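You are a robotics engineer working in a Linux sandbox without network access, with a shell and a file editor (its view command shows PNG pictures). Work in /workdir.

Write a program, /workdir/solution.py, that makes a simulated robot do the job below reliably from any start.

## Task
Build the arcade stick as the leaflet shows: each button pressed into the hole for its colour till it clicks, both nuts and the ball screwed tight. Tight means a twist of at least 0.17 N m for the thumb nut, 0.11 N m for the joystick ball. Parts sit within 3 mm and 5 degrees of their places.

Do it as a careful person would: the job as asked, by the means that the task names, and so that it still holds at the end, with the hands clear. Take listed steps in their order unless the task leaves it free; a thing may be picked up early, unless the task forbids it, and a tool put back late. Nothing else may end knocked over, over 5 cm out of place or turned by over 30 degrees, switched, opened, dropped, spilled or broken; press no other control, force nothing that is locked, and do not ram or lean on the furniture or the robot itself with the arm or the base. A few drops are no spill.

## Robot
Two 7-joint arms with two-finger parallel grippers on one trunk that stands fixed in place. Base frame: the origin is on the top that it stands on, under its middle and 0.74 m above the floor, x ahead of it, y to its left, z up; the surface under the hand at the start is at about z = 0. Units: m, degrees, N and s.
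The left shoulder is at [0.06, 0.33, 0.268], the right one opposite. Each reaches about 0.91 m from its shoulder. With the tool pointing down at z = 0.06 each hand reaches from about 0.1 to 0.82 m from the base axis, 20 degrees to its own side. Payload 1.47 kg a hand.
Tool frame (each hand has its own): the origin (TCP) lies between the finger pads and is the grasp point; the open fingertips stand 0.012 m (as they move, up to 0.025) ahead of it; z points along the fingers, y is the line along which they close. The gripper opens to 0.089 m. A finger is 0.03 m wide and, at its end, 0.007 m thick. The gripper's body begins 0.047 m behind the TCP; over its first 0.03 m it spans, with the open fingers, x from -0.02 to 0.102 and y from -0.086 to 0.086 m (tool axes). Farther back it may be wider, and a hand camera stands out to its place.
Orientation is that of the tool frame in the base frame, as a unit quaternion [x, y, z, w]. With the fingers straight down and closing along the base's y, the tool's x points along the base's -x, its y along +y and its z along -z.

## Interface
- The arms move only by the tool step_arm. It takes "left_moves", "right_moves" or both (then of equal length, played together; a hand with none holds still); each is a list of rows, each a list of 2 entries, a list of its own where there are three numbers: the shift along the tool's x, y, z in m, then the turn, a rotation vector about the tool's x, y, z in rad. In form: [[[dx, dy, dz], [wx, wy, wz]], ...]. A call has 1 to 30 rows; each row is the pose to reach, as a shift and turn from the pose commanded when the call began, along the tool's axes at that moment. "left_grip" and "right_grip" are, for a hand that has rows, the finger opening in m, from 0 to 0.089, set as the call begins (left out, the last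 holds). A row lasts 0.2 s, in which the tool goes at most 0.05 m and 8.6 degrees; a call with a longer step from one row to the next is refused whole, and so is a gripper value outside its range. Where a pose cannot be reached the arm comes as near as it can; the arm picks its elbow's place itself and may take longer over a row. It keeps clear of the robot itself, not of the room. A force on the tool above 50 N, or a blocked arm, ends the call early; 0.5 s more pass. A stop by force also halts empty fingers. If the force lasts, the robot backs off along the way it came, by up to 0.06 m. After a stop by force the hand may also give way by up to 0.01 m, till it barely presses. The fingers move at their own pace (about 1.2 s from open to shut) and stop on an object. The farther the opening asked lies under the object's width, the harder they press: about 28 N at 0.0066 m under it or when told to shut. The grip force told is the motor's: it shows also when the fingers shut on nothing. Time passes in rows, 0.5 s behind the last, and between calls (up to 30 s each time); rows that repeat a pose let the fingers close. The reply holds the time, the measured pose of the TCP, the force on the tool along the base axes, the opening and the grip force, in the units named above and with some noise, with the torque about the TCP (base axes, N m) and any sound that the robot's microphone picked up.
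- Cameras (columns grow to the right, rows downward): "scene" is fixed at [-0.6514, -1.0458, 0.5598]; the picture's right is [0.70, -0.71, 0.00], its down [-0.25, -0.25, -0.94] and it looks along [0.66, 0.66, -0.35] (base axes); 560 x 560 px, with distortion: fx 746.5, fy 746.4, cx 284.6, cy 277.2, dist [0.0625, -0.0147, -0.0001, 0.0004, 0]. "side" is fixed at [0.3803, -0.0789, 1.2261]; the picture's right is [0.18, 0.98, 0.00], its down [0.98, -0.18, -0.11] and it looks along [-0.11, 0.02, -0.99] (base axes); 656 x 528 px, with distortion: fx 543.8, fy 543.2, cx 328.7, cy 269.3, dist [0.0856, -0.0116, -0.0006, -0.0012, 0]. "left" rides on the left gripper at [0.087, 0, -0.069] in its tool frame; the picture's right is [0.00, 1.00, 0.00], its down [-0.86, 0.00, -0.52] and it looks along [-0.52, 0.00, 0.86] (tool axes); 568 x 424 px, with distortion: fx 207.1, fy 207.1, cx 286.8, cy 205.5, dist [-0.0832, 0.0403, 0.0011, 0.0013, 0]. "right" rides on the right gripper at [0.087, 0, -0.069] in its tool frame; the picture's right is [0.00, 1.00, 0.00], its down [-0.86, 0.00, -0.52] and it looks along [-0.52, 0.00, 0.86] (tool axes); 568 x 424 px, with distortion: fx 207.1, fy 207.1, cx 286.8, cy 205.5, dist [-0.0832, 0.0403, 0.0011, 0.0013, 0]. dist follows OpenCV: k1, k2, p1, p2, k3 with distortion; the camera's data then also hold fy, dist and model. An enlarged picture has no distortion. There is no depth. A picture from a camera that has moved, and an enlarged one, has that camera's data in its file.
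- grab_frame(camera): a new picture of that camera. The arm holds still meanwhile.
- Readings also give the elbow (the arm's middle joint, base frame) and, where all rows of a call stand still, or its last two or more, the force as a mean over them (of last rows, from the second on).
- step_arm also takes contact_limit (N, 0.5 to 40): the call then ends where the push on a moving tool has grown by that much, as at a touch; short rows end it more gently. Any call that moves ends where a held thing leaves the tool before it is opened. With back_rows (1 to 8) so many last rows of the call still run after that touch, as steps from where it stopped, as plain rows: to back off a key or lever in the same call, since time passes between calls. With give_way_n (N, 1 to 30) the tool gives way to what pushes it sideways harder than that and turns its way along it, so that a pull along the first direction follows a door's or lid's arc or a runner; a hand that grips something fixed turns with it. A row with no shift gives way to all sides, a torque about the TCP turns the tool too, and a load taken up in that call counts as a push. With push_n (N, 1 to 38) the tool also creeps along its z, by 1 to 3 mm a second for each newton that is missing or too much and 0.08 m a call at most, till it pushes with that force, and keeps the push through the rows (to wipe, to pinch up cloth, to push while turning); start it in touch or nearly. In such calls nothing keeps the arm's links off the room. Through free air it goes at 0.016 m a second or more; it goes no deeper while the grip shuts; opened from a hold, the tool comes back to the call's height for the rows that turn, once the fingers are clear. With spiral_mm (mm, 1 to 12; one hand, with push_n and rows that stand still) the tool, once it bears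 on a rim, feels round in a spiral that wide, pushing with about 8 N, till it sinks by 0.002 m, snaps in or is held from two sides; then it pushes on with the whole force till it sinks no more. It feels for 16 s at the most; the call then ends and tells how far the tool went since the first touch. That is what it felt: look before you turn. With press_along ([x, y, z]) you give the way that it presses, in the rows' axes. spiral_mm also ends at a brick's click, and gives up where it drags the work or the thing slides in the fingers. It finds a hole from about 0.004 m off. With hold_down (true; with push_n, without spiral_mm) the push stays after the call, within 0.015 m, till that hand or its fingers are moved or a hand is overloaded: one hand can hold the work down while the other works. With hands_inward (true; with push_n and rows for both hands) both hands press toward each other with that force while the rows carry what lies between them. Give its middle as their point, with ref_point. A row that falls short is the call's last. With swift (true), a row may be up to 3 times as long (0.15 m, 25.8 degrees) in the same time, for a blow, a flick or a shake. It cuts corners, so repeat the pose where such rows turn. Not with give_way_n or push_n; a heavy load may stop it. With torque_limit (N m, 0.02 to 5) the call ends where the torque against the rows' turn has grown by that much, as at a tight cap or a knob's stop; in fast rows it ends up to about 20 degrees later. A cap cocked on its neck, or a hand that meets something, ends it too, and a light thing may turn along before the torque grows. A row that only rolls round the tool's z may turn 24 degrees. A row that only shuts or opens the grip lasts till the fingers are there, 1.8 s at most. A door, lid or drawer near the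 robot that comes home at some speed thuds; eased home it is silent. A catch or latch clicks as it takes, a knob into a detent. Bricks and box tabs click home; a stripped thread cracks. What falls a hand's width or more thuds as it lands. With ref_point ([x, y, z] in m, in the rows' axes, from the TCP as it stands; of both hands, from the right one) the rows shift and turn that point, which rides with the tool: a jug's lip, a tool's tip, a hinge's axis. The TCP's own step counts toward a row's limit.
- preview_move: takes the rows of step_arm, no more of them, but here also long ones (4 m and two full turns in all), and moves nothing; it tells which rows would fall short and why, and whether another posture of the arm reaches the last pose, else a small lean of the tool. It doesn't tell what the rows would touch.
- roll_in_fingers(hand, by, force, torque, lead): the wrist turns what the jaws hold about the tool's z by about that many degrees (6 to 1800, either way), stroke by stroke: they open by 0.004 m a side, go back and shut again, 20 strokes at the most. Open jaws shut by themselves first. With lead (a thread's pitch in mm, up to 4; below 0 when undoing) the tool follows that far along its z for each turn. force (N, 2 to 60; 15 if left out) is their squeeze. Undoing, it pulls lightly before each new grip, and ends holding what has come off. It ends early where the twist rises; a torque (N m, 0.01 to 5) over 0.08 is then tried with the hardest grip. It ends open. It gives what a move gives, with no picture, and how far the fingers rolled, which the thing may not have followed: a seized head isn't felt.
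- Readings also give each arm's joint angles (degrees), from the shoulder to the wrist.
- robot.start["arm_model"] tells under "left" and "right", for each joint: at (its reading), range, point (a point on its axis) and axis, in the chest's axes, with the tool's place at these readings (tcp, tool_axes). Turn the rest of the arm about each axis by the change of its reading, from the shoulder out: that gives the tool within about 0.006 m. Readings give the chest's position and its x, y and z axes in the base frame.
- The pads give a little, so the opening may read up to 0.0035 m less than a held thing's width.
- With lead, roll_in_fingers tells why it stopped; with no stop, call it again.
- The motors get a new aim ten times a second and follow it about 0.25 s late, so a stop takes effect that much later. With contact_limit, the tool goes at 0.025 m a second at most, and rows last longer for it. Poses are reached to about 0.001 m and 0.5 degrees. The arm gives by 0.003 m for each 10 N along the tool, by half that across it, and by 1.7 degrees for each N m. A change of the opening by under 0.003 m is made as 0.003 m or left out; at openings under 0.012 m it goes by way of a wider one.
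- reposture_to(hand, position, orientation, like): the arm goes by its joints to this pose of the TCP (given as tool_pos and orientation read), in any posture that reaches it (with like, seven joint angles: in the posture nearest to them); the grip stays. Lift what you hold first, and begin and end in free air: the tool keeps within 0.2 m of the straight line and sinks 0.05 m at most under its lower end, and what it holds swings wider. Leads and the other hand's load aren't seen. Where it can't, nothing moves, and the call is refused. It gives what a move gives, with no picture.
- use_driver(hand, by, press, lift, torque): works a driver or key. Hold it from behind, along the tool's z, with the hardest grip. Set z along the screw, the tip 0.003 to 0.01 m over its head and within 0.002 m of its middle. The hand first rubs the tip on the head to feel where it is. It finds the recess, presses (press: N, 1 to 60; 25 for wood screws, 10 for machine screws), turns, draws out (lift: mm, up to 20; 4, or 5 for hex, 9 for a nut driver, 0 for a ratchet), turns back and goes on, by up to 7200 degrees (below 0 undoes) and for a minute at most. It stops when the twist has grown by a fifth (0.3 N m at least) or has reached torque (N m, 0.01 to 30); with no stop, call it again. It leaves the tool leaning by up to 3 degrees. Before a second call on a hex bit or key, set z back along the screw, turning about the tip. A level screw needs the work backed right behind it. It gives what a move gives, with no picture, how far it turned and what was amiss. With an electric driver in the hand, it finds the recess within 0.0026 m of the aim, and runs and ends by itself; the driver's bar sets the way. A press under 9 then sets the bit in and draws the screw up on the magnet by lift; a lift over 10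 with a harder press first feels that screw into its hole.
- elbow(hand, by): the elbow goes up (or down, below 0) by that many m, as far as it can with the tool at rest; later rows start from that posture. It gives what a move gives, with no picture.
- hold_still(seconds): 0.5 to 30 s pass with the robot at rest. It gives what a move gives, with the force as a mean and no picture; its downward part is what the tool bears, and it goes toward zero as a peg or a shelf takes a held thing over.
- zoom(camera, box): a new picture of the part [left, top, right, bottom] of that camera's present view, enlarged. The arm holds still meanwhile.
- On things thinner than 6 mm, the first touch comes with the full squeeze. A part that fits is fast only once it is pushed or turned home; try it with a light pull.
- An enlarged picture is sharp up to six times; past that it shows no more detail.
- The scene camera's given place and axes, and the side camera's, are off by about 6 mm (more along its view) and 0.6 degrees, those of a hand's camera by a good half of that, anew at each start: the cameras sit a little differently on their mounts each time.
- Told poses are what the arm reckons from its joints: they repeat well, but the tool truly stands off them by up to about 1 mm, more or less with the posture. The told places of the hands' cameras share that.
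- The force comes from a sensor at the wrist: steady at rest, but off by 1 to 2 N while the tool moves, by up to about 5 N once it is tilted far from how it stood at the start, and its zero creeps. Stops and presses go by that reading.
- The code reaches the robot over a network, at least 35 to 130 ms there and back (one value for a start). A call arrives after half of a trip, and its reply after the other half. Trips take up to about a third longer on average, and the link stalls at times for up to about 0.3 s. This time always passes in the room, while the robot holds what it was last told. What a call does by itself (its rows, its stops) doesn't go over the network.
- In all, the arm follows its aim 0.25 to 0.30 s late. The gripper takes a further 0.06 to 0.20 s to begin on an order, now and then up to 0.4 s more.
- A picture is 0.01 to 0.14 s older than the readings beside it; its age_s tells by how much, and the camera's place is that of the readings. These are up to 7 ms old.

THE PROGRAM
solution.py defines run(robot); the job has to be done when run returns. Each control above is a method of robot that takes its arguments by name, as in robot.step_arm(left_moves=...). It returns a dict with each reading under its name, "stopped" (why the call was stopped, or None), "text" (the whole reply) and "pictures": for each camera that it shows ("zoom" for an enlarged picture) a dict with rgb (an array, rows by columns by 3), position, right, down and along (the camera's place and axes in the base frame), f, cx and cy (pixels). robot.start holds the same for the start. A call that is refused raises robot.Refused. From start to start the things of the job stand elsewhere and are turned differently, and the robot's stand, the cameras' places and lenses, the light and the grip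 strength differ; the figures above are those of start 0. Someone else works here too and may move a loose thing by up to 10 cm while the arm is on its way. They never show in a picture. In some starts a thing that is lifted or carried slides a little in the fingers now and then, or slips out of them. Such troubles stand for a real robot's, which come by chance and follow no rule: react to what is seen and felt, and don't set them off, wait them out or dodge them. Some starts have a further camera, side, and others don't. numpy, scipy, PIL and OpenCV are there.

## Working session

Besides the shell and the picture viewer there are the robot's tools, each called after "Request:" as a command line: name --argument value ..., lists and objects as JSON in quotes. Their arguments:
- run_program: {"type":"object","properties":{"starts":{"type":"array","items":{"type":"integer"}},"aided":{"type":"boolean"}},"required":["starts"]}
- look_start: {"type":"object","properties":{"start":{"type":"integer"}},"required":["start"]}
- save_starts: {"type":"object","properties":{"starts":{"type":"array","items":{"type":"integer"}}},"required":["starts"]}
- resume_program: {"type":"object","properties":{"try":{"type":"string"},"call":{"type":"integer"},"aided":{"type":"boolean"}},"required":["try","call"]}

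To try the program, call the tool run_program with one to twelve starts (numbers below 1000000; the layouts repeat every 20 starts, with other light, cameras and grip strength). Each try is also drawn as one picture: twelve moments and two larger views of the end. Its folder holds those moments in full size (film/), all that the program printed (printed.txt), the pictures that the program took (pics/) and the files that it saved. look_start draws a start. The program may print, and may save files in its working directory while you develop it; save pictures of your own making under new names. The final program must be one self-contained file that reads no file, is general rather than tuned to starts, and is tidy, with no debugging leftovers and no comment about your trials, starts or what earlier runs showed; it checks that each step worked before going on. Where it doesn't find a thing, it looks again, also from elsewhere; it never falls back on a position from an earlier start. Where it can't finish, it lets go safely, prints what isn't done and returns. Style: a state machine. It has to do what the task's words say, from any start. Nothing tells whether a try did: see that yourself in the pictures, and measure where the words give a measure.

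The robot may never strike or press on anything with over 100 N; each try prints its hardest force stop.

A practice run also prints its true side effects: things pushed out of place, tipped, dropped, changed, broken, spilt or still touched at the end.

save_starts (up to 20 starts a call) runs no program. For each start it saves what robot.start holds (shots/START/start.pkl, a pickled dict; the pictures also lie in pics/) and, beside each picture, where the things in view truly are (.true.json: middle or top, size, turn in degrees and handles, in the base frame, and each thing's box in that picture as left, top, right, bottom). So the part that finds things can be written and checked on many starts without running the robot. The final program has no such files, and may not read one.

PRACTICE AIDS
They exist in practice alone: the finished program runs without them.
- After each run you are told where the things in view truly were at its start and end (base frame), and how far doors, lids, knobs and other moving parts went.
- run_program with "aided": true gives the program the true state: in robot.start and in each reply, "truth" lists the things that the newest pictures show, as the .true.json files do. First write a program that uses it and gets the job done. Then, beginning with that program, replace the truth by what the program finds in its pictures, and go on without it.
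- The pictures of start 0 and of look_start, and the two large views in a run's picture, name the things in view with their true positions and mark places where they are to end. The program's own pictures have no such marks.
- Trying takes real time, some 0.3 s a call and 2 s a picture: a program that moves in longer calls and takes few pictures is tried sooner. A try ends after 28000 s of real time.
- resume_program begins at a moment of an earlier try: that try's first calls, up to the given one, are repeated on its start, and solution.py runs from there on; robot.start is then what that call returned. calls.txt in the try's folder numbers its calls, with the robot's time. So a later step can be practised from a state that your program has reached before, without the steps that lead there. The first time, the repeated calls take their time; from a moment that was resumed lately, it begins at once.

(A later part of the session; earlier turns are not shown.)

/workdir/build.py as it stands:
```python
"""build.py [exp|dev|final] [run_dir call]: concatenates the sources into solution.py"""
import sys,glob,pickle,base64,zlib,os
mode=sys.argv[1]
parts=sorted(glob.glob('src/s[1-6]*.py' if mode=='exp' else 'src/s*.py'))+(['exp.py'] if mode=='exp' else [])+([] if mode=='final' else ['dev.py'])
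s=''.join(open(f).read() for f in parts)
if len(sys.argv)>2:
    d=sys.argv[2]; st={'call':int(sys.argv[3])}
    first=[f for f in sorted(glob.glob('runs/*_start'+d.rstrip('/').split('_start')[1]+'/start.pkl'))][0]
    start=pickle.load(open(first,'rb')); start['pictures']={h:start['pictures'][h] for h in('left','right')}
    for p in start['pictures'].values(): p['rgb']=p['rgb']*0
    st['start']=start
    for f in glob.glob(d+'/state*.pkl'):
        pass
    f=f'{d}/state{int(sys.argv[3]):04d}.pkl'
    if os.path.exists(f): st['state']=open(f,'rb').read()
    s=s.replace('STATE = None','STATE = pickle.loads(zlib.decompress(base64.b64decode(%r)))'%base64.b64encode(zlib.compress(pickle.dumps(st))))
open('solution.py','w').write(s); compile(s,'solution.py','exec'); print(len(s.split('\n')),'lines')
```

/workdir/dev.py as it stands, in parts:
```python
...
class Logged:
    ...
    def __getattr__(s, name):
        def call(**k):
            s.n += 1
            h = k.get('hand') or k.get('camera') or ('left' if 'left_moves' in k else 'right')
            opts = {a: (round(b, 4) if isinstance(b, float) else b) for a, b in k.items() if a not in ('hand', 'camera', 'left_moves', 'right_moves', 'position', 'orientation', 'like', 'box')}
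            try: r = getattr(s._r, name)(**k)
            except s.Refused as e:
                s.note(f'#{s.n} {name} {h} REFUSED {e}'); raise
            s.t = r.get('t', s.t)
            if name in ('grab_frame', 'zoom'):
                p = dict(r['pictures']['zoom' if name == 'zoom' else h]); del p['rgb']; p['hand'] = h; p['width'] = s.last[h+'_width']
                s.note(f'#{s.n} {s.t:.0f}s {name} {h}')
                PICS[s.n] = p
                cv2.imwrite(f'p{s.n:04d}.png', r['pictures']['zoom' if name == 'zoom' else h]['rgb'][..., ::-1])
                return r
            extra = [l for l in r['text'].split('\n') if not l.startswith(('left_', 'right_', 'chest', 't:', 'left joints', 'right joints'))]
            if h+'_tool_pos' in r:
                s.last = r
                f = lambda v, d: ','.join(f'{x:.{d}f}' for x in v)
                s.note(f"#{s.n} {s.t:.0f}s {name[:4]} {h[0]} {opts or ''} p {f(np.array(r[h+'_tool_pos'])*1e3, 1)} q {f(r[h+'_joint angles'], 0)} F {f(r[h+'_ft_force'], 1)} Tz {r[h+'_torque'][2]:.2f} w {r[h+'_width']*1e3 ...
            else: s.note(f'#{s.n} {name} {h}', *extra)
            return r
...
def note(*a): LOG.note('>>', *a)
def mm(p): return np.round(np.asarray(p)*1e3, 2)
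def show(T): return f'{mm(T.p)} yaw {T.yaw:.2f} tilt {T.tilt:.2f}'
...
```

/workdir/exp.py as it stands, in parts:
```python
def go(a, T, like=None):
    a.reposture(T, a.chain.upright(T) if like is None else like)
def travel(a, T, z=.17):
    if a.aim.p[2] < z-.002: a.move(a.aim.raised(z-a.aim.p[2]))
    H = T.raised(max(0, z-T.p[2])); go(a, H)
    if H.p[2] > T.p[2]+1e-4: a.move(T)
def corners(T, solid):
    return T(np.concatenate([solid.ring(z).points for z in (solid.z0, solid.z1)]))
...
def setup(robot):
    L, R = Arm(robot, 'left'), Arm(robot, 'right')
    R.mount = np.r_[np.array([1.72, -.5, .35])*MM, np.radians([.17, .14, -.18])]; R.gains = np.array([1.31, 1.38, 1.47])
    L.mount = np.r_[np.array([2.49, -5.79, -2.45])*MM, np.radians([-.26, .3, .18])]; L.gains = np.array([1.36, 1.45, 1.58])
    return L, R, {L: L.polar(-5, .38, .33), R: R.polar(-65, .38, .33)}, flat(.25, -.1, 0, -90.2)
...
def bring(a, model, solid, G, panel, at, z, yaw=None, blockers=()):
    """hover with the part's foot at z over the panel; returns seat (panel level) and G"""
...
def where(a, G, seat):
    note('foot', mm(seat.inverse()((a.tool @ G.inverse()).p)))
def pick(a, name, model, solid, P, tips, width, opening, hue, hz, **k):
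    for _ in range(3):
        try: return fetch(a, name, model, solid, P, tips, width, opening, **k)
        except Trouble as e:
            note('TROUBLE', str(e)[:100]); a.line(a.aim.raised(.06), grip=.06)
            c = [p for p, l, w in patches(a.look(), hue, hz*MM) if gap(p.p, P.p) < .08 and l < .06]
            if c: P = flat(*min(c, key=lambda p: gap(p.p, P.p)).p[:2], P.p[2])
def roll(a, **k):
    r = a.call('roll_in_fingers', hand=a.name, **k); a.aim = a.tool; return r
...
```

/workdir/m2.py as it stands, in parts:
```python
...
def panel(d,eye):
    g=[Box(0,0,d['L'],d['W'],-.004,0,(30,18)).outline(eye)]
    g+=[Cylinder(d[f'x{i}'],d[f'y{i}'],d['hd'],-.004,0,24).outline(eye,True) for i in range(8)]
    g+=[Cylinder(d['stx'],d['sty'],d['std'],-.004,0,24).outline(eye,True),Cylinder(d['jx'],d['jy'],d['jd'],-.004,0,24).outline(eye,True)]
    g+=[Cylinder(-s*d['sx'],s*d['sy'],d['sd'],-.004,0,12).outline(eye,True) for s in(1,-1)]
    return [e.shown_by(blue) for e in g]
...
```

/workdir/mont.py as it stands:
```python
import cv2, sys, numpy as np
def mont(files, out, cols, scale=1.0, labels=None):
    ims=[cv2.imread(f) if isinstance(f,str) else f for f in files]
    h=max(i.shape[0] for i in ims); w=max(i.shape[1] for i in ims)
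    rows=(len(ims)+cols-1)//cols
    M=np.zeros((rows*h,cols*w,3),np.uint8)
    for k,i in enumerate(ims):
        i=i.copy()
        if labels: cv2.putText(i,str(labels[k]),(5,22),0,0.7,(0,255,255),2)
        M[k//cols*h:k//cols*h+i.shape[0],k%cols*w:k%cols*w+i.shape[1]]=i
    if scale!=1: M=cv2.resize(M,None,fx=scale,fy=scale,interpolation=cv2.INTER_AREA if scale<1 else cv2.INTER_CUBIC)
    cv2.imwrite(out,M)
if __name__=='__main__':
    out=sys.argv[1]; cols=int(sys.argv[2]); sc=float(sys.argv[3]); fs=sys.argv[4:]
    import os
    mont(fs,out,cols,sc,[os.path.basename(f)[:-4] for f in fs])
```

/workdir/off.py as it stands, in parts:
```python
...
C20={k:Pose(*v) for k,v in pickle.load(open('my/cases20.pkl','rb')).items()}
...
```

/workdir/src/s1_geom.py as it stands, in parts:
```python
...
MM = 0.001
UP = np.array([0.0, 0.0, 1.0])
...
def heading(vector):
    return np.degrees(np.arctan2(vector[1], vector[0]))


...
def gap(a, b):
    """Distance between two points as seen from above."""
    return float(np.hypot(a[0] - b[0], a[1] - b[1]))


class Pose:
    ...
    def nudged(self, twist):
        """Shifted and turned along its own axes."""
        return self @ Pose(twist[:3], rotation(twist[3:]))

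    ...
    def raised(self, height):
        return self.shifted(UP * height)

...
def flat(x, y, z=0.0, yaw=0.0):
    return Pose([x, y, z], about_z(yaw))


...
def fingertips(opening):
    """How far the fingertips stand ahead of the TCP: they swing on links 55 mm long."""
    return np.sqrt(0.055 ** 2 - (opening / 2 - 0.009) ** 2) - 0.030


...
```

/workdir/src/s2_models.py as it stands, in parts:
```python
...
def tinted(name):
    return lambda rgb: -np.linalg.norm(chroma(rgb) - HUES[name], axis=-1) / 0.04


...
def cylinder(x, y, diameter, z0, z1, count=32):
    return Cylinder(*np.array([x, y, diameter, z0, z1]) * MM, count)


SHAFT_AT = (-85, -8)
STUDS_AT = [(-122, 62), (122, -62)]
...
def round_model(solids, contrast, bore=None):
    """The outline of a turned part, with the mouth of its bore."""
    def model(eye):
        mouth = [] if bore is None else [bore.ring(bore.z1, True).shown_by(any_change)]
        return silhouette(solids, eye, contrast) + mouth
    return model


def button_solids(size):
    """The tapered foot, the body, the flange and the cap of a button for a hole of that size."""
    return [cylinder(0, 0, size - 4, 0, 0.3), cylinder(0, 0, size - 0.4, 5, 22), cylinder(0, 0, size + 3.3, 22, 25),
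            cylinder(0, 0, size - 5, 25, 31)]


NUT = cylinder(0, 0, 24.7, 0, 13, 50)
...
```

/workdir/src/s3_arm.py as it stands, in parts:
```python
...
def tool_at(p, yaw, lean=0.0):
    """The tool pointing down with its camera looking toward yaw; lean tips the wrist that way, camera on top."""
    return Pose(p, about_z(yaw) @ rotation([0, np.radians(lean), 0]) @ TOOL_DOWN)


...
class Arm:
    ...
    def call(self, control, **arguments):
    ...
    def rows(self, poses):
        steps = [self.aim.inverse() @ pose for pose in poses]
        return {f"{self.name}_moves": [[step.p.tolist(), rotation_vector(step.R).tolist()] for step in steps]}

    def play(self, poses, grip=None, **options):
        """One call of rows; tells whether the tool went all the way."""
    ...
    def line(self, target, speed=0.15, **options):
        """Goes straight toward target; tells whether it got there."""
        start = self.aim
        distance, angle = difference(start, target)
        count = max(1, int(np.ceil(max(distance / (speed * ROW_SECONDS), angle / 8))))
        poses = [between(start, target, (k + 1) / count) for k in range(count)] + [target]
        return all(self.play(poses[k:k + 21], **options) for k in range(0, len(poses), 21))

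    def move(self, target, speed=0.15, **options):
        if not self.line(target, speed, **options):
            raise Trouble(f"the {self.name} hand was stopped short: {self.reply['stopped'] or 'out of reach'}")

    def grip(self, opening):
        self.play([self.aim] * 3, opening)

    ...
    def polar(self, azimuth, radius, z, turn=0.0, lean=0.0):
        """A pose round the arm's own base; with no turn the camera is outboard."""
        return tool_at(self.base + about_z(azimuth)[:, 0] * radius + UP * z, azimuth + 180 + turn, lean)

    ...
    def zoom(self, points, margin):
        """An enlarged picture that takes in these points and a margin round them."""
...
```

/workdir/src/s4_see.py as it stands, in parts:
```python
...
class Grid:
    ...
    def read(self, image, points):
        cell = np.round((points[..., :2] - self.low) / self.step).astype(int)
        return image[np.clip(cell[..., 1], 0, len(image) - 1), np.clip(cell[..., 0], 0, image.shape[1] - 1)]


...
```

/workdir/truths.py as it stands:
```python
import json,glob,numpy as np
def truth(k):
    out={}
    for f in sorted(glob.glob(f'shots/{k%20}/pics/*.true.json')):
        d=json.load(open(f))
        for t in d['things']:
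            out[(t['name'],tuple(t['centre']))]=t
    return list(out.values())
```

```bash
cd /workdir && cat > t1.py <<'E'
exec(open('off.py').read())
for k in range(20):
    c=C20[k]; s=''
    for at in STUDS_AT+[SHAFT_AT,(99,-26)]:
        p=c(np.array([*at,0])*MM); s+=f' | L{gap(p,(.06,.33)):.3f} R{gap(p,(.06,-.33)):.3f}'
    print(k,c.p[:2].round(3),round(c.yaw),s)
E
python3 t1.py
cat > exp1.py <<'E'
def prev(a, T):
    t0 = a.aim; r = a.call('preview_move', **a.rows([T])); return ' / '.join(l for l in r['text'].split('\n') if not l.startswith(('left_', 'right_', 'chest', 't:')))[:230]
def run(robot):
    L, R, park, case = setup(robot)
    for yaw in (103, 150, 190, 240, 283, 330, 30):
        for z in (.17, .075):
            print('L', yaw, z, prev(L, tool_at([.188, -.222, z], yaw)))
    travel(L, park[L]); go(R, R.polar(20, .25, .2))
    for r in (.17, .155, .135):
      for turn in (0, 60, 120):
        print('R', r, turn, prev(R, R.polar(20, r, .075, turn)))
E
cat exph.py exp1.py > exp.py; python3 build.py exp runs/015_start25 252
```

```text
0 [ 0.3  -0.05] -90  | L0.397 R0.503 | L0.533 R0.238 | L0.375 R0.432 | L0.525 R0.280
1 [0.25 0.2 ] -90  | L0.252 R0.699 | L0.283 R0.428 | L0.187 R0.641 | L0.282 R0.461
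2 [0.3  0.25] -90  | L0.305 R0.764 | L0.269 R0.491 | L0.232 R0.704 | L0.279 R0.526
3 [0.25 0.2 ] -90  | L0.252 R0.699 | L0.283 R0.428 | L0.187 R0.641 | L0.282 R0.461
4 [0.3  0.25] -90  | L0.305 R0.764 | L0.269 R0.491 | L0.232 R0.704 | L0.279 R0.526
5 [ 0.25 -0.1 ] -90  | L0.398 R0.433 | L0.567 R0.167 | L0.390 R0.364 | L0.554 R0.210
6 [0.25 0.2 ] -90  | L0.252 R0.699 | L0.283 R0.428 | L0.187 R0.641 | L0.282 R0.461
7 [0.3  0.05] -90  | L0.341 R0.586 | L0.440 R0.313 | L0.303 R0.520 | L0.435 R0.353
8 [0.3  0.15] -90  | L0.308 R0.674 | L0.351 R0.400 | L0.251 R0.611 | L0.352 R0.437
9 [ 0.3  -0.25] -90  | L0.549 R0.363 | L0.724 R0.183 | L0.547 R0.285 | L0.712 R0.215
10 [0.25 0.2 ] -90  | L0.252 R0.699 | L0.283 R0.428 | L0.187 R0.641 | L0.282 R0.461
11 [ 0.25 -0.2 ] -90  | L0.480 R0.356 | L0.664 R0.128 | L0.481 R0.282 | L0.650 R0.167
12 [0.3 0.1] -90  | L0.321 R0.629 | L0.394 R0.356 | L0.274 R0.565 | L0.392 R0.394
13 [0.3  0.15] -90  | L0.308 R0.674 | L0.351 R0.400 | L0.251 R0.611 | L0.352 R0.437
14 [0.3  0.25] -90  | L0.305 R0.764 | L0.269 R0.491 | L0.232 R0.704 | L0.279 R0.526
15 [0.3  0.25] -90  | L0.305 R0.764 | L0.269 R0.491 | L0.232 R0.704 | L0.279 R0.526
16 [0.3  0.15] -90  | L0.308 R0.674 | L0.351 R0.400 | L0.251 R0.611 | L0.352 R0.437
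17 [0.3  0.15] -90  | L0.308 R0.674 | L0.351 R0.400 | L0.251 R0.611 | L0.352 R0.437
18 [0.3  0.15] -90  | L0.308 R0.674 | L0.351 R0.400 | L0.251 R0.611 | L0.352 R0.437
19 [0.3  0.15] -90  | L0.308 R0.674 | L0.351 R0.400 | L0.251 R0.611 | L0.352 R0.437
983 lines
```

Request:
resume_program --try "015_start25" --call 252

```text
start 25: the program ran to its end; ended at 319 s after 25 calls; force stops 0; side effects: ak nut1 is still touched; picture: runs/016_start25/film.png
truly, at the start (base frame, m): circuit board middle [0.448, 0.173, 0.018], turned 166.0 degrees; joystick unit middle [0.407, 0.025, 0.039], turned 130.0 degrees; button panel middle [0.226, 0.211, 0.026], turned -100.0 degrees; shaft sleeve middle [0.502, -0.367, 0.015], turned -168.0 degrees; dust washer middle [0.404, -0.475, 0.019], turned -90.0 degrees; thumb nut middle [0.156, -0.484, 0.007], turned 28.0 degrees; thumb nut middle [0.484, -0.001, 0.007], turned -60.0 degrees; orange arcade button middle [0.445, -0.131, 0.015], turned 175.0 degrees; teal arcade button middle [0.375, -0.195, 0.015], turned -122.0 degrees; white arcade button middle [0.274, -0.311, 0.015], turned 132.0 degrees; purple arcade button middle [0.234, -0.59, 0.015], turned 36.0 degrees; teal arcade button middle [0.13, -0.239, 0.015], turned 89.0 degrees; purple arcade button middle [0.469, -0.296, 0.015], turned 174.0 degrees; orange arcade button middle [0.19, -0.375, 0.015], turned 162.0 degrees; white arcade button middle [-0.009, -0.427, 0.015], turned 128.0 degrees; start button middle [0.4, -0.071, 0.015], turned 77.0 degrees
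truly, at the end (base frame, m): circuit board middle [0.249, -0.14, 0.018], turned -90.0 degrees; joystick unit middle [0.242, -0.015, 0.047], turned 0.0 degrees; button panel middle [0.249, -0.1, 0.048], turned -90.0 degrees; shaft sleeve middle [0.502, -0.367, 0.015], turned -168.0 degrees; dust washer middle [0.404, -0.475, 0.019], turned -90.0 degrees; thumb nut middle [0.156, -0.484, 0.007], turned 28.0 degrees; thumb nut middle [0.438, 0.296, 0.31], turned -27.0 degrees; orange arcade button middle [0.445, -0.131, 0.015], turned 175.0 degrees; teal arcade button middle [0.375, -0.195, 0.015], turned -122.0 degrees; white arcade button middle [0.274, -0.311, 0.015], turned 132.0 degrees; purple arcade button middle [0.234, -0.59, 0.015], turned 36.0 degrees; teal arcade button middle [0.13, -0.239, 0.015], turned 89.0 degrees; purple arcade button middle [0.469, -0.296, 0.015], turned 174.0 degrees; orange arcade button middle [0.19, -0.375, 0.015], turned 162.0 degrees; white arcade button middle [-0.009, -0.427, 0.015], turned 128.0 degrees; start button middle [0.4, -0.071, 0.015], turned 77.0 degrees

L 240 0.075 left hand would fall short: row 1 (row 1: the arm would meet the other arm; short by 0.014 m and 4.0 degrees; no clear posture reaches the last pose from here; it does with the tool turned by [7.0, 13.0, 0.0] degrees about the bas
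L 283 0.17 left hand would fall short: row 1 (row 1: the arm would meet the other arm; short by 0.018 m and 7.0 degrees; no clear posture reaches the last pose from here; it does with the tool turned by [-3.0, 15.0, 0.0] degrees about the ba
L 283 0.075 left hand would fall short: row 1 (row 1: the arm would meet the other arm; short by 0.015 m and 6.0 degrees; no clear posture reaches the last pose from here; it does with the tool turned by [-3.0, 15.0, 0.0] degrees about the ba
L 330 0.17 left hand would fall short: row 1 (row 1: the arm would meet the other arm; short by 0.023 m and 11.0 degrees; no clear posture reaches the last pose from here; it does with the tool turned by [-26.0, 15.0, 0.0] degrees about the 
L 330 0.075 left hand would fall short: row 1 (row 1: the arm would meet the other arm; short by 0.013 m and 6.0 degrees; no clear posture reaches the last pose from here; it does with the tool turned by [-13.0, 7.0, 0.0] degrees about the ba
L 30 0.17 left hand would fall short: row 1 (row 1: the arm would meet the other arm; short by 0.076 m and 23.0 degrees; no clear posture reaches the last pose from here; it does with the tool turned by [-26.0, -15.0, 0.0] degrees about the
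L 30 0.075 left hand would fall short: row 1 (row 1: the arm would meet the other arm; short by 0.015 m and 4.0 degrees; no clear posture reaches the last pose from here; it does with the tool turned by [-13.0, -8.0, 0.0] degrees about the b
R 0.17 0 every row is in reach
R 0.17 60 every row is in reach
R 0.17 120 every row is in reach
R 0.155 0 every row is in reach
R 0.155 60 every row is in reach
R 0.155 120 every row is in reach
R 0.135 0 right hand would fall short: row 1 (row 1: joint 2, 4 at its end (1 is at the shoulder); short by 0.02 m and 0.0 degrees; another posture of the arm reaches the last pose)
R 0.135 60 right hand would fall short: row 1 (row 1: joint 2, 4 at its end (1 is at the shoulder); short by 0.02 m and 6.0 degrees; another posture of the arm reaches the last pose)
R 0.135 120 right hand would fall short: row 1 (row 1: the arm would meet the robot's body; short by 0.021 m and 15.0 degrees; no clear posture reaches the last pose from here; it does with the tool turned by [-11.0, 10.0, 0.0] degrees about
```

```bash
cd /workdir && cat runs/016_start25/printed.txt | cut -c1-250
```

```text
L 103 0.17 left hand would fall short: row 1 (row 1: the arm would meet the other arm; short by 0.023 m and 2.0 degrees; no clear posture reaches the last pose from here; it does with the tool turned by [-13.0, 8.0, 0.0] degrees about the ba
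L 103 0.075 left hand would fall short: row 1 (row 1: the arm would meet the other arm; short by 0.015 m and 2.0 degrees; no clear posture reaches the last pose from here; it does with the tool turned by [-15.0, -3.0, 0.0] degrees about the b
L 150 0.17 left hand would fall short: row 1 (row 1: the arm would meet the other arm; short by 0.029 m and 1.0 degrees; no clear posture reaches the last pose from here; it does with the tool turned by [-29.0, -8.0, 0.0] degrees about the b
L 150 0.075 left hand would fall short: row 1 (row 1: the arm would meet the other arm; short by 0.018 m and 0.0 degrees; no clear posture reaches the last pose from here; it does with the tool turned by [-14.0, -4.0, 0.0] degrees about the b
L 190 0.17 left hand would fall short: row 1 (row 1: the arm would meet the other arm; short by 0.019 m and 2.0 degrees; no clear posture reaches the last pose from here; it does with the tool turned by [-15.0, -3.0, 0.0] degrees about the b
L 190 0.075 left hand would fall short: row 1 (row 1: the arm would meet the other arm; short by 0.015 m and 2.0 degrees; no clear posture reaches the last pose from here; it does with the tool turned by [-15.0, -3.0, 0.0] degrees about the b
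L 240 0.17 left hand would fall short: row 1 (row 1: the arm would meet the other arm; short by 0.028 m and 8.0 degrees; no clear posture reaches the last pose from here; it does with the tool turned by [-13.0, 7.0, 0.0] degrees about the ba
L 240 0.075 left hand would fall short: row 1 (row 1: the arm would meet the other arm; short by 0.014 m and 4.0 degrees; no clear posture reaches the last pose from here; it does with the tool turned by [7.0, 13.0, 0.0] degrees about the bas
L 283 0.17 left hand would fall short: row 1 (row 1: the arm would meet the other arm; short by 0.018 m and 7.0 degrees; no clear posture reaches the last pose from here; it does with the tool turned by [-3.0, 15.0, 0.0] degrees about the ba
L 283 0.075 left hand would fall short: row 1 (row 1: the arm would meet the other arm; short by 0.015 m and 6.0 degrees; no clear posture reaches the last pose from here; it does with the tool turned by [-3.0, 15.0, 0.0] degrees about the ba
L 330 0.17 left hand would fall short: row 1 (row 1: the arm would meet the other arm; short by 0.023 m and 11.0 degrees; no clear posture reaches the last pose from here; it does with the tool turned by [-26.0, 15.0, 0.0] degrees about the 
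L 330 0.075 left hand would fall short: row 1 (row 1: the arm would meet the other arm; short by 0.013 m and 6.0 degrees; no clear posture reaches the last pose from here; it does with the tool turned by [-13.0, 7.0, 0.0] degrees about the ba
L 30 0.17 left hand would fall short: row 1 (row 1: the arm would meet the other arm; short by 0.076 m and 23.0 degrees; no clear posture reaches the last pose from here; it does with the tool turned by [-26.0, -15.0, 0.0] degrees about the
L 30 0.075 left hand would fall short: row 1 (row 1: the arm would meet the other arm; short by 0.015 m and 4.0 degrees; no clear posture reaches the last pose from here; it does with the tool turned by [-13.0, -8.0, 0.0] degrees about the b
R 0.17 0 every row is in reach
R 0.17 60 every row is in reach
R 0.17 120 every row is in reach
R 0.155 0 every row is in reach
R 0.155 60 every row is in reach
R 0.155 120 every row is in reach
R 0.135 0 right hand would fall short: row 1 (row 1: joint 2, 4 at its end (1 is at the shoulder); short by 0.02 m and 0.0 degrees; another posture of the arm reaches the last pose)
R 0.135 60 right hand would fall short: row 1 (row 1: joint 2, 4 at its end (1 is at the shoulder); short by 0.02 m and 6.0 degrees; another posture of the arm reaches the last pose)
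R 0.135 120 right hand would fall short: row 1 (row 1: the arm would meet the robot's body; short by 0.021 m and 15.0 degrees; no clear posture reaches the last pose from here; it does with the tool turned by [-11.0, 10.0, 0.0] degrees about 
```

```bash
cd /workdir
cat > exp1.py <<'E'
def run(robot):
    L, R, park, case = setup(robot); panel = flat(.25, -.1008, .05, -90.3)
    for a, P, at in ((L, None, (-122, 62)), (R, flat(.156, -.484), (122, -62))):
        G = pick(a, 'nut', nut_model, NUT, P, 2, 24, 45, 'grey', 13) if P else tool_at(UP*(2*MM+fingertips(.024)), 0)
        seat, G = bring(a, nut_model, NUT, G, panel, at, .014)
        a.move(seat.raised(.012) @ G); a.line(seat @ G, contact_limit=4); where(a, G, seat); a.zoom(corners(seat, NUT), 15*MM)
        for k in range(3):
            r = roll(a, by=1800, torque=.25, lead=1); where(a, G, seat); a.zoom(corners(seat, NUT), 15*MM)
            if 'twist' in r['text'] or 'tight' in r['text']: break
        a.grip(.04); a.move(a.aim.raised(.04)); a.zoom(corners(seat, NUT), 15*MM); travel(a, park[a])
    a = R; S = button_solids(30); model = round_model(S, tinted('orange')); solid = cylinder(0, 0, 33.4, 0, 31)
    G = pick(a, 'button', model, solid, flat(.445, -.131), 26, 24, 45, 'orange', 25)
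    seat, G = bring(a, model, solid, G, panel, (61, 20), .004, yaw=180)
    a.move(seat.raised(.002) @ G); a.line(seat.raised(-.024) @ G, contact_limit=4); where(a, G, seat); a.zoom(corners(seat, solid), 15*MM)
    for n in (10, 18, 26, 36):
        a.play([a.aim]*3, push_n=n); where(a, G, seat)
    a.zoom(corners(seat, solid), 15*MM); a.grip(.03); a.move(a.aim.raised(.04)); a.zoom(corners(seat, solid), 15*MM)
E
cat exph.py exp1.py > exp.py; python3 build.py exp runs/015_start25 252
```

```text
989 lines
```

Request:
resume_program --try "015_start25" --call 252

```text
start 25: the program ran to its end; ended at 365 s after 32 calls; force stops 0; side effects: none; picture: runs/017_start25/film.png
truly, at the start (base frame, m): circuit board middle [0.448, 0.173, 0.018], turned 166.0 degrees; joystick unit middle [0.407, 0.025, 0.039], turned 130.0 degrees; button panel middle [0.226, 0.211, 0.026], turned -100.0 degrees; shaft sleeve middle [0.502, -0.367, 0.015], turned -168.0 degrees; dust washer middle [0.404, -0.475, 0.019], turned -90.0 degrees; thumb nut middle [0.156, -0.484, 0.007], turned 28.0 degrees; thumb nut middle [0.484, -0.001, 0.007], turned -60.0 degrees; orange arcade button middle [0.445, -0.131, 0.015], turned 175.0 degrees; teal arcade button middle [0.375, -0.195, 0.015], turned -122.0 degrees; white arcade button middle [0.274, -0.311, 0.015], turned 132.0 degrees; purple arcade button middle [0.234, -0.59, 0.015], turned 36.0 degrees; teal arcade button middle [0.13, -0.239, 0.015], turned 89.0 degrees; purple arcade button middle [0.469, -0.296, 0.015], turned 174.0 degrees; orange arcade button middle [0.19, -0.375, 0.015], turned 162.0 degrees; white arcade button middle [-0.009, -0.427, 0.015], turned 128.0 degrees; start button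 middle [0.4, -0.071, 0.015], turned 77.0 degrees
truly, at the end (base frame, m): circuit board middle [0.249, -0.14, 0.018], turned -90.0 degrees; joystick unit middle [0.242, -0.015, 0.047], turned 0.0 degrees; button panel middle [0.249, -0.1, 0.048], turned -90.0 degrees; shaft sleeve middle [0.502, -0.367, 0.015], turned -168.0 degrees; dust washer middle [0.404, -0.475, 0.019], turned -90.0 degrees; thumb nut middle [0.205, -0.526, 0.012], turned 152.0 degrees; thumb nut middle [0.349, -0.012, 0.007], turned -13.0 degrees; orange arcade button middle [0.445, -0.131, 0.015], turned 175.0 degrees; teal arcade button middle [0.375, -0.195, 0.015], turned -122.0 degrees; white arcade button middle [0.274, -0.311, 0.015], turned 132.0 degrees; purple arcade button middle [0.234, -0.59, 0.015], turned 36.0 degrees; teal arcade button middle [0.13, -0.239, 0.015], turned 89.0 degrees; purple arcade button middle [0.469, -0.296, 0.015], turned 174.0 degrees; orange arcade button middle [0.19, -0.375, 0.015], turned 162.0 degrees; white arcade button middle [-0.009, -0.427, 0.015], turned 128.0 degrees; start button middle [0.4, -0.071, 0.015], turned 77.0 degrees
(most recent call last):
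  File "solution.py", line 986, in run
    try: _run(r)
         ~~~~^^^
  File "solution.py", line 928, in run
    seat, G = bring(a, nut_model, NUT, G, panel, at, .014)
              ~~~~~^^^^^^^^^^^^^^^^^^^^^^^^^^^^^^^^^^^^^^^
  File "solution.py", line 907, in bring
    travel(a, flat(*p, yaw).raised(z+.03) @ G); v = a.look(); H = a.tool @ G.inverse()
    ~~~~~~^^^^^^^^^^^^^^^^^^^^^^^^^^^^^^^^^^^^
  File "solution.py", line 869, in travel
    if a.aim.p[2] < z-.002: a.move(a.aim.raised(z-a.aim.p[2]))
                            ~~~~~~^^^^^^^^^^^^^^^^^^^^^^^^^^^^
  File "solution.py", line 725, in move
    raise Trouble(f"the {self.name} hand was stopped short: {self.reply['stopped'] or 'out of reach'}")
<run_path>.Trouble: the right hand was stopped short: stopped in row 4 (right hand): the held thing left the tool; the commanded pose is now the measured one
```

```bash
cd /workdir && cut -c1-420 runs/017_start25/log.txt | grep -v '^ \|grab_frame\|zoom'; python3 mont.py my/a.png 5 0.6 runs/017_start25/p0*.png
```

```text
#253 315s repo l  p 312.5,20.6,170.0 q 50,-9,1,137,0,52,-0 F 0.3,-0.3,-0.5 Tz -0.01 w 23.2/28 
#254 316s step l  p 312.9,21.3,120.7 q 49,-4,2,141,0,43,-0 F 0.2,-0.1,-0.3 Tz -0.01 w 23.2/28 
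>> panel [ 250.25 -100.71   50.43] yaw -89.89 tilt 0.00 0.78 177
#256 318s step l  p 312.0,21.6,91.4 q 49,-0,2,143,0,38,-0 F -0.1,-0.2,-0.7 Tz 0.00 w 23.2/28 
>> held [ 0.66  0.51 -0.39] [-0.1  -0.71 -0.  ] 1.0 56
>> panel [ 249.91 -100.9    50.58] yaw -89.87 tilt 0.00 0.78 135
#259 319s step l  p 312.2,21.8,89.7 q 49,-0,2,143,0,36,-0 F 0.2,-0.3,-0.4 Tz -0.01 w 23.2/28 
#260 320s step l {'contact_limit': 4} p 312.4,21.6,86.2 q 49,0,2,143,0,36,-0 F 0.0,-0.1,0.6 Tz -0.01 w 23.2/28 stopped in row 1 (left hand): the force on the tool changed by as much as was asked; the commanded pose now lies on the row's line, as far along as the tool got stopped in row 1 (left hand): the force on the tool changed by as much as was asked; the commanded pose now lies on the row's line, as far along as 
>> foot [ 0.07 -0.25  8.31]
#262 341s roll l {'by': 1800, 'torque': 0.25, 'lead': 1} p 312.8,22.0,83.8 q 43,0,7,143,-0,36,30 F 0.2,0.0,0.0 Tz -0.01 w 0.0/22 the grip shut on nothing fingers rolled: 150.0 strokes: 2 stopped: the grip shut on nothing
>> foot [-0.14 -0.66  5.91]
#264 343s roll l {'by': 1800, 'torque': 0.25, 'lead': 1} p 312.9,22.0,83.8 q 43,0,7,143,-0,36,30 F 0.2,-0.1,-0.2 Tz -0.01 w 0.0/23 the jaws are shut, and hold nothing fingers rolled: 0.0 strokes: 0 stopped: the jaws are shut, and hold nothing
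>> foot [-0.21 -0.74  5.91]
#266 345s roll l {'by': 1800, 'torque': 0.25, 'lead': 1} p 312.9,22.0,83.8 q 43,0,7,143,-0,36,30 F 0.2,0.0,-0.1 Tz -0.01 w 0.0/23 the jaws are shut, and hold nothing fingers rolled: 0.0 strokes: 0 stopped: the jaws are shut, and hold nothing
>> foot [-0.21 -0.74  5.91]
#268 347s step l {'left_grip': 0.04} p 312.9,22.0,83.8 q 43,0,7,143,-0,36,30 F 0.3,0.0,-0.2 Tz -0.01 w 40.0/0 
#269 348s step l  p 312.3,22.2,123.7 q 43,-5,7,141,1,43,29 F 0.2,-0.3,-0.3 Tz -0.01 w 40.0/0 
#271 349s step l  p 312.0,22.7,170.2 q 43,-10,8,138,2,51,29 F 0.3,-0.3,-0.4 Tz -0.01 w 40.0/0 
#272 352s repo l  p 438.3,295.4,329.1 q 5,-19,0,120,0,80,0 F 0.1,-0.1,-0.3 Tz -0.01 w 40.0/0 
#273 354s step r {'right_grip': 0.045} p 219.8,-674.7,330.0 q -66,-19,0,119,0,80,-0 F 0.0,0.1,0.0 Tz 0.00 w 45.2/0 
#274 356s repo r  p 155.9,-484.3,169.8 q -57,-66,-1,172,-1,74,1 F 0.2,-0.3,-0.3 Tz 0.00 w 45.2/0 
#275 357s step r  p 155.8,-483.3,117.1 q -57,-62,-1,179,-1,63,1 F 0.0,-0.6,-0.1 Tz 0.00 w 45.2/0 
>> nut [ 155.42 -482.95   -0.75] yaw 121.97 tilt 0.00 1.0 66
#278 358s step r  p 155.4,-483.3,61.3 q -22,-68,-59,181,-60,68,36 F 0.5,-0.3,-0.3 Tz 0.01 w 45.2/0 
>> nut [ 155.37 -482.39   -1.08] yaw 121.97 tilt 0.00 1.0 66
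#280 361s step r {'contact_limit': 8} p 154.9,-482.1,26.3 q -15,-70,-79,181,-79,70,44 F 0.1,-0.3,-0.2 Tz 0.00 w 45.2/0 
#281 363s step r {'right_grip': 0.0} p 155.0,-482.0,26.4 q -15,-70,-79,181,-79,70,44 F 0.1,0.0,0.2 Tz 0.00 w 24.9/28 
#282 364s step r  p 155.6,-481.6,65.9 q -16,-78,-65,180,-65,79,41 F 0.2,-0.2,-0.4 Tz 0.00 w 24.9/28 
>> held [-0.06  0.11 -0.49] [-0.1  -0.35 -0.  ] 1.0 63
#284 365s step r  p 155.6,-482.1,156.9 q -9,-85,-42,170,-42,93,42 F 0.4,-0.4,0.0 Tz -0.01 w 0.0/18 stopped in row 4 (right hand): the held thing left the tool; the commanded pose is now the measured one stopped in row 4 (right hand): the held thing left the tool; the commanded pose is now the measured one
Traceback (most recent call last):
<run_path>.Trouble: the right hand was stopped short: stopped in row 4 (right hand): the held thing left the tool; the commanded pose is now the measured one
```

View /workdir/my/a.png

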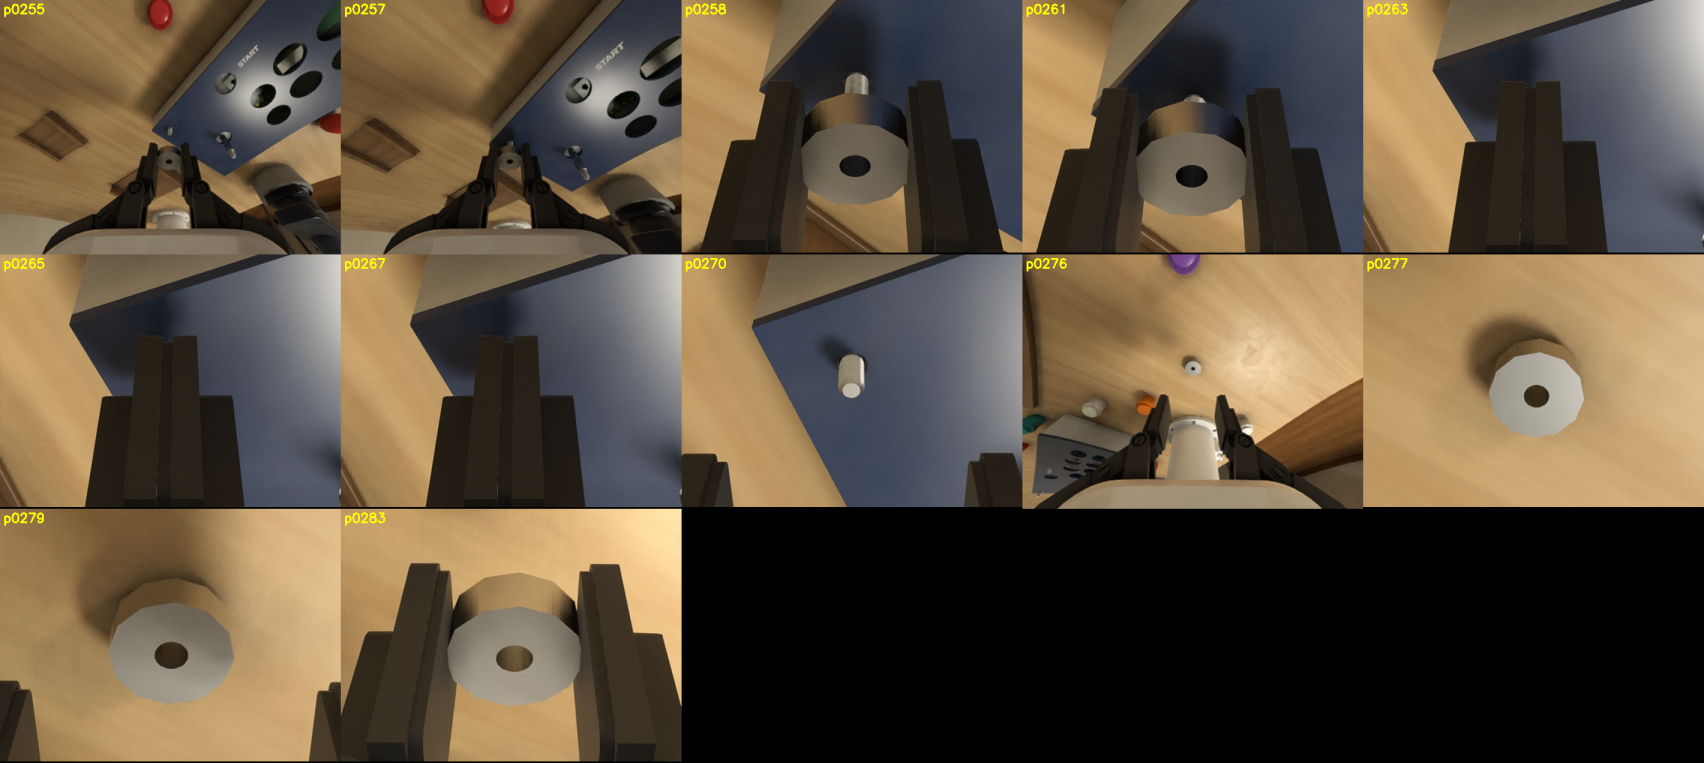

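```bash
cd /workdir
cat > exp1.py <<'E'
def run(robot):
    L, R, park, case = setup(robot); panel = flat(.25, -.1008, .05, -90.3)
    a = L; at = (-122, 62); G = tool_at(UP*(2*MM+fingertips(.024)), 0)
    p = panel(np.array([*at, 0])*MM); yaw = heading(p-a.base)+180
    seat, G = bring(a, nut_model, NUT, G, panel, at, .014, yaw=yaw+140)
    a.move(seat.raised(.012) @ G); a.line(seat @ G, contact_limit=4); where(a, G, seat); a.zoom(corners(seat, NUT), 15*MM)
    a.play([a.aim]*3, push_n=4); where(a, G, seat)
    for k in range(7):
        T = a.aim; a.play([T.nudged([0, 0, 0, 0, 0, np.radians(d)]) for d in (10, 20, 30, 40, 40)], push_n=4); where(a, G, seat)
    a.zoom(corners(seat, NUT), 15*MM)
    a.line(a.aim.raised(.004), contact_limit=3); where(a, G, seat); a.zoom(corners(seat, NUT), 15*MM)
E
cat exph.py exp1.py > exp.py; python3 build.py exp runs/015_start25 252
python3 - <<'E'
s=open('dev.py').read()
s=s.replace("""r['stopped'] or '', *extra)""","""*[e.replace('the force on the tool changed by as much as was asked', 'TOUCH').split('; the commanded pose')[0] for e in (extra or [r['stopped'] or ''])])""")
s=s.replace("""Tz {r[h+'_torque'][2]:.2f}""","""T {f(r[h+'_torque'], 2)}""")
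s=s.replace("def mm(p):","np.set_printoptions(suppress=True)\ndef mm(p):")
open('dev.py','w').write(s)
E
python3 build.py exp runs/015_start25 252
```

```text
983 lines
984 lines
```

Request:
resume_program --try "015_start25" --call 252

```text
start 25: the program ran to its end; ended at 336 s after 20 calls; force stops 0; side effects: ak nut1 is still touched; picture: runs/018_start25/film.png
truly, at the start (base frame, m): circuit board middle [0.448, 0.173, 0.018], turned 166.0 degrees; joystick unit middle [0.407, 0.025, 0.039], turned 130.0 degrees; button panel middle [0.226, 0.211, 0.026], turned -100.0 degrees; shaft sleeve middle [0.502, -0.367, 0.015], turned -168.0 degrees; dust washer middle [0.404, -0.475, 0.019], turned -90.0 degrees; thumb nut middle [0.156, -0.484, 0.007], turned 28.0 degrees; thumb nut middle [0.484, -0.001, 0.007], turned -60.0 degrees; orange arcade button middle [0.445, -0.131, 0.015], turned 175.0 degrees; teal arcade button middle [0.375, -0.195, 0.015], turned -122.0 degrees; white arcade button middle [0.274, -0.311, 0.015], turned 132.0 degrees; purple arcade button middle [0.234, -0.59, 0.015], turned 36.0 degrees; teal arcade button middle [0.13, -0.239, 0.015], turned 89.0 degrees; purple arcade button middle [0.469, -0.296, 0.015], turned 174.0 degrees; orange arcade button middle [0.19, -0.375, 0.015], turned 162.0 degrees; white arcade button middle [-0.009, -0.427, 0.015], turned 128.0 degrees; start button middle [0.4, -0.071, 0.015], turned 77.0 degrees
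truly, at the end (base frame, m): circuit board middle [0.249, -0.14, 0.018], turned -90.0 degrees; joystick unit middle [0.242, -0.014, 0.047], turned 0.0 degrees; button panel middle [0.249, -0.1, 0.048], turned -90.0 degrees; shaft sleeve middle [0.502, -0.367, 0.015], turned -168.0 degrees; dust washer middle [0.404, -0.475, 0.019], turned -90.0 degrees; thumb nut middle [0.156, -0.484, 0.007], turned 28.0 degrees; thumb nut middle [0.311, 0.022, 0.062], turned 147.0 degrees; orange arcade button middle [0.445, -0.131, 0.015], turned 175.0 degrees; teal arcade button middle [0.375, -0.195, 0.015], turned -122.0 degrees; white arcade button middle [0.274, -0.311, 0.015], turned 132.0 degrees; purple arcade button middle [0.234, -0.59, 0.015], turned 36.0 degrees; teal arcade button middle [0.13, -0.239, 0.015], turned 89.0 degrees; purple arcade button middle [0.469, -0.296, 0.015], turned 174.0 degrees; orange arcade button middle [0.19, -0.375, 0.015], turned 162.0 degrees; white arcade button middle [-0.009, -0.427, 0.015], turned 128.0 degrees; start button middle [0.4, -0.071, 0.015], turned 77.0 degrees
```

```bash
cd /workdir && cut -c1-300 runs/018_start25/log.txt | grep -v '^ \|grab_frame\|zoom'; python3 mont.py my/a.png 4 0.75 $(ls runs/018_start25/p0*.png | tail -4)
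```

```text
#253 317s repo l  p 312.6,20.8,170.1 q 45,-9,6,137,1,52,139 F 0.5,-0.2,-0.4 T 0.02,0.08,0.00 w 22.9/28 
#254 318s step l  p 312.6,21.6,120.8 q 44,-4,6,141,1,43,139 F 0.2,-0.1,-0.6 T 0.02,0.04,-0.01 w 22.9/28 
>> panel [ 250.08 -100.1    50.45] yaw -89.81 tilt 0.00 0.69 59
#256 320s step l  p 311.9,22.2,91.7 q 44,-0,6,142,0,38,140 F 0.2,-0.2,-0.7 T 0.03,0.03,-0.01 w 22.9/28 
>> held [1.33 0.5  0.7 ] [-0.07 -0.88 -0.  ] 1.0 56
>> panel [ 249.26 -100.17   50.44] yaw -90.26 tilt 0.00 0.67 56
#259 321s step l  p 310.8,22.4,88.5 q 44,0,7,142,-1,38,141 F 0.1,-0.3,-0.6 T 0.04,0.03,-0.01 w 22.9/28 
#260 322s step l {'contact_limit': 4} p 311.2,21.7,81.3 q 44,1,7,142,-1,37,141 F 0.1,-0.5,0.3 T -0.02,0.04,-0.03 w 22.9/28 stopped in row 2 (left hand): TOUCH
>> foot [ 0.78 -0.16  4.62]
#262 323s step l {'push_n': 4} p 311.2,21.7,81.3 q 44,1,7,142,-1,37,141 F -1.2,1.3,4.9 T 0.03,0.08,-0.02 w 22.9/28 
>> foot [ 0.78 -0.16  4.62]
#263 325s step l {'push_n': 4} p 310.8,21.8,81.1 q 43,1,8,143,-2,37,101 F -0.9,0.7,2.7 T 0.04,0.04,0.00 w 22.9/28 
>> foot [ 0.71 -1.39  4.42]
#264 327s step l {'push_n': 4} p 310.7,22.1,81.0 q 42,1,9,143,-1,37,61 F -2.4,1.8,3.8 T 0.03,0.09,0.03 w 22.9/28 
>> foot [-0.13 -2.33  4.33]
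#265 328s step l {'push_n': 4} p 310.7,22.4,81.1 q 41,1,10,143,-1,37,21 F -2.8,3.4,4.5 T 0.00,0.04,0.01 w 22.9/27 
>> foot [-1.45 -2.54  4.45]
#266 330s step l {'push_n': 4} p 310.9,22.5,80.9 q 40,1,12,143,-2,37,-19 F -0.5,2.8,3.5 T 0.06,0.06,0.02 w 22.9/28 
>> foot [-2.44 -1.82  4.26]
#267 331s step l {'push_n': 4} p 311.2,22.4,80.8 q 38,1,13,142,-2,37,-58 F -0.1,3.0,3.4 T 0.08,0.02,0.01 w 22.9/27 
>> foot [-2.73 -0.52  4.17]
#268 333s step l {'push_n': 4} p 311.7,22.4,80.4 q 37,2,14,142,-2,37,-98 F -0.7,3.1,3.5 T -0.02,-0.11,0.01 w 22.9/28 
>> foot [-2.36  0.88  3.76]
#269 335s step l {'push_n': 4} p 311.7,22.2,80.2 q 36,2,15,142,-2,36,-139 F -0.9,0.9,2.9 T 0.03,0.06,0.00 w 23.2/28 
>> foot [-1.32  1.36  3.55]
#271 336s step l {'contact_limit': 3} p 311.7,22.2,80.2 q 36,2,15,143,-2,36,-138 F 0.2,0.1,-0.2 T 0.00,0.05,-0.03 w 23.2/28 stopped in row 2 (left hand): TOUCH
>> foot [-1.27  1.36  3.55]
```

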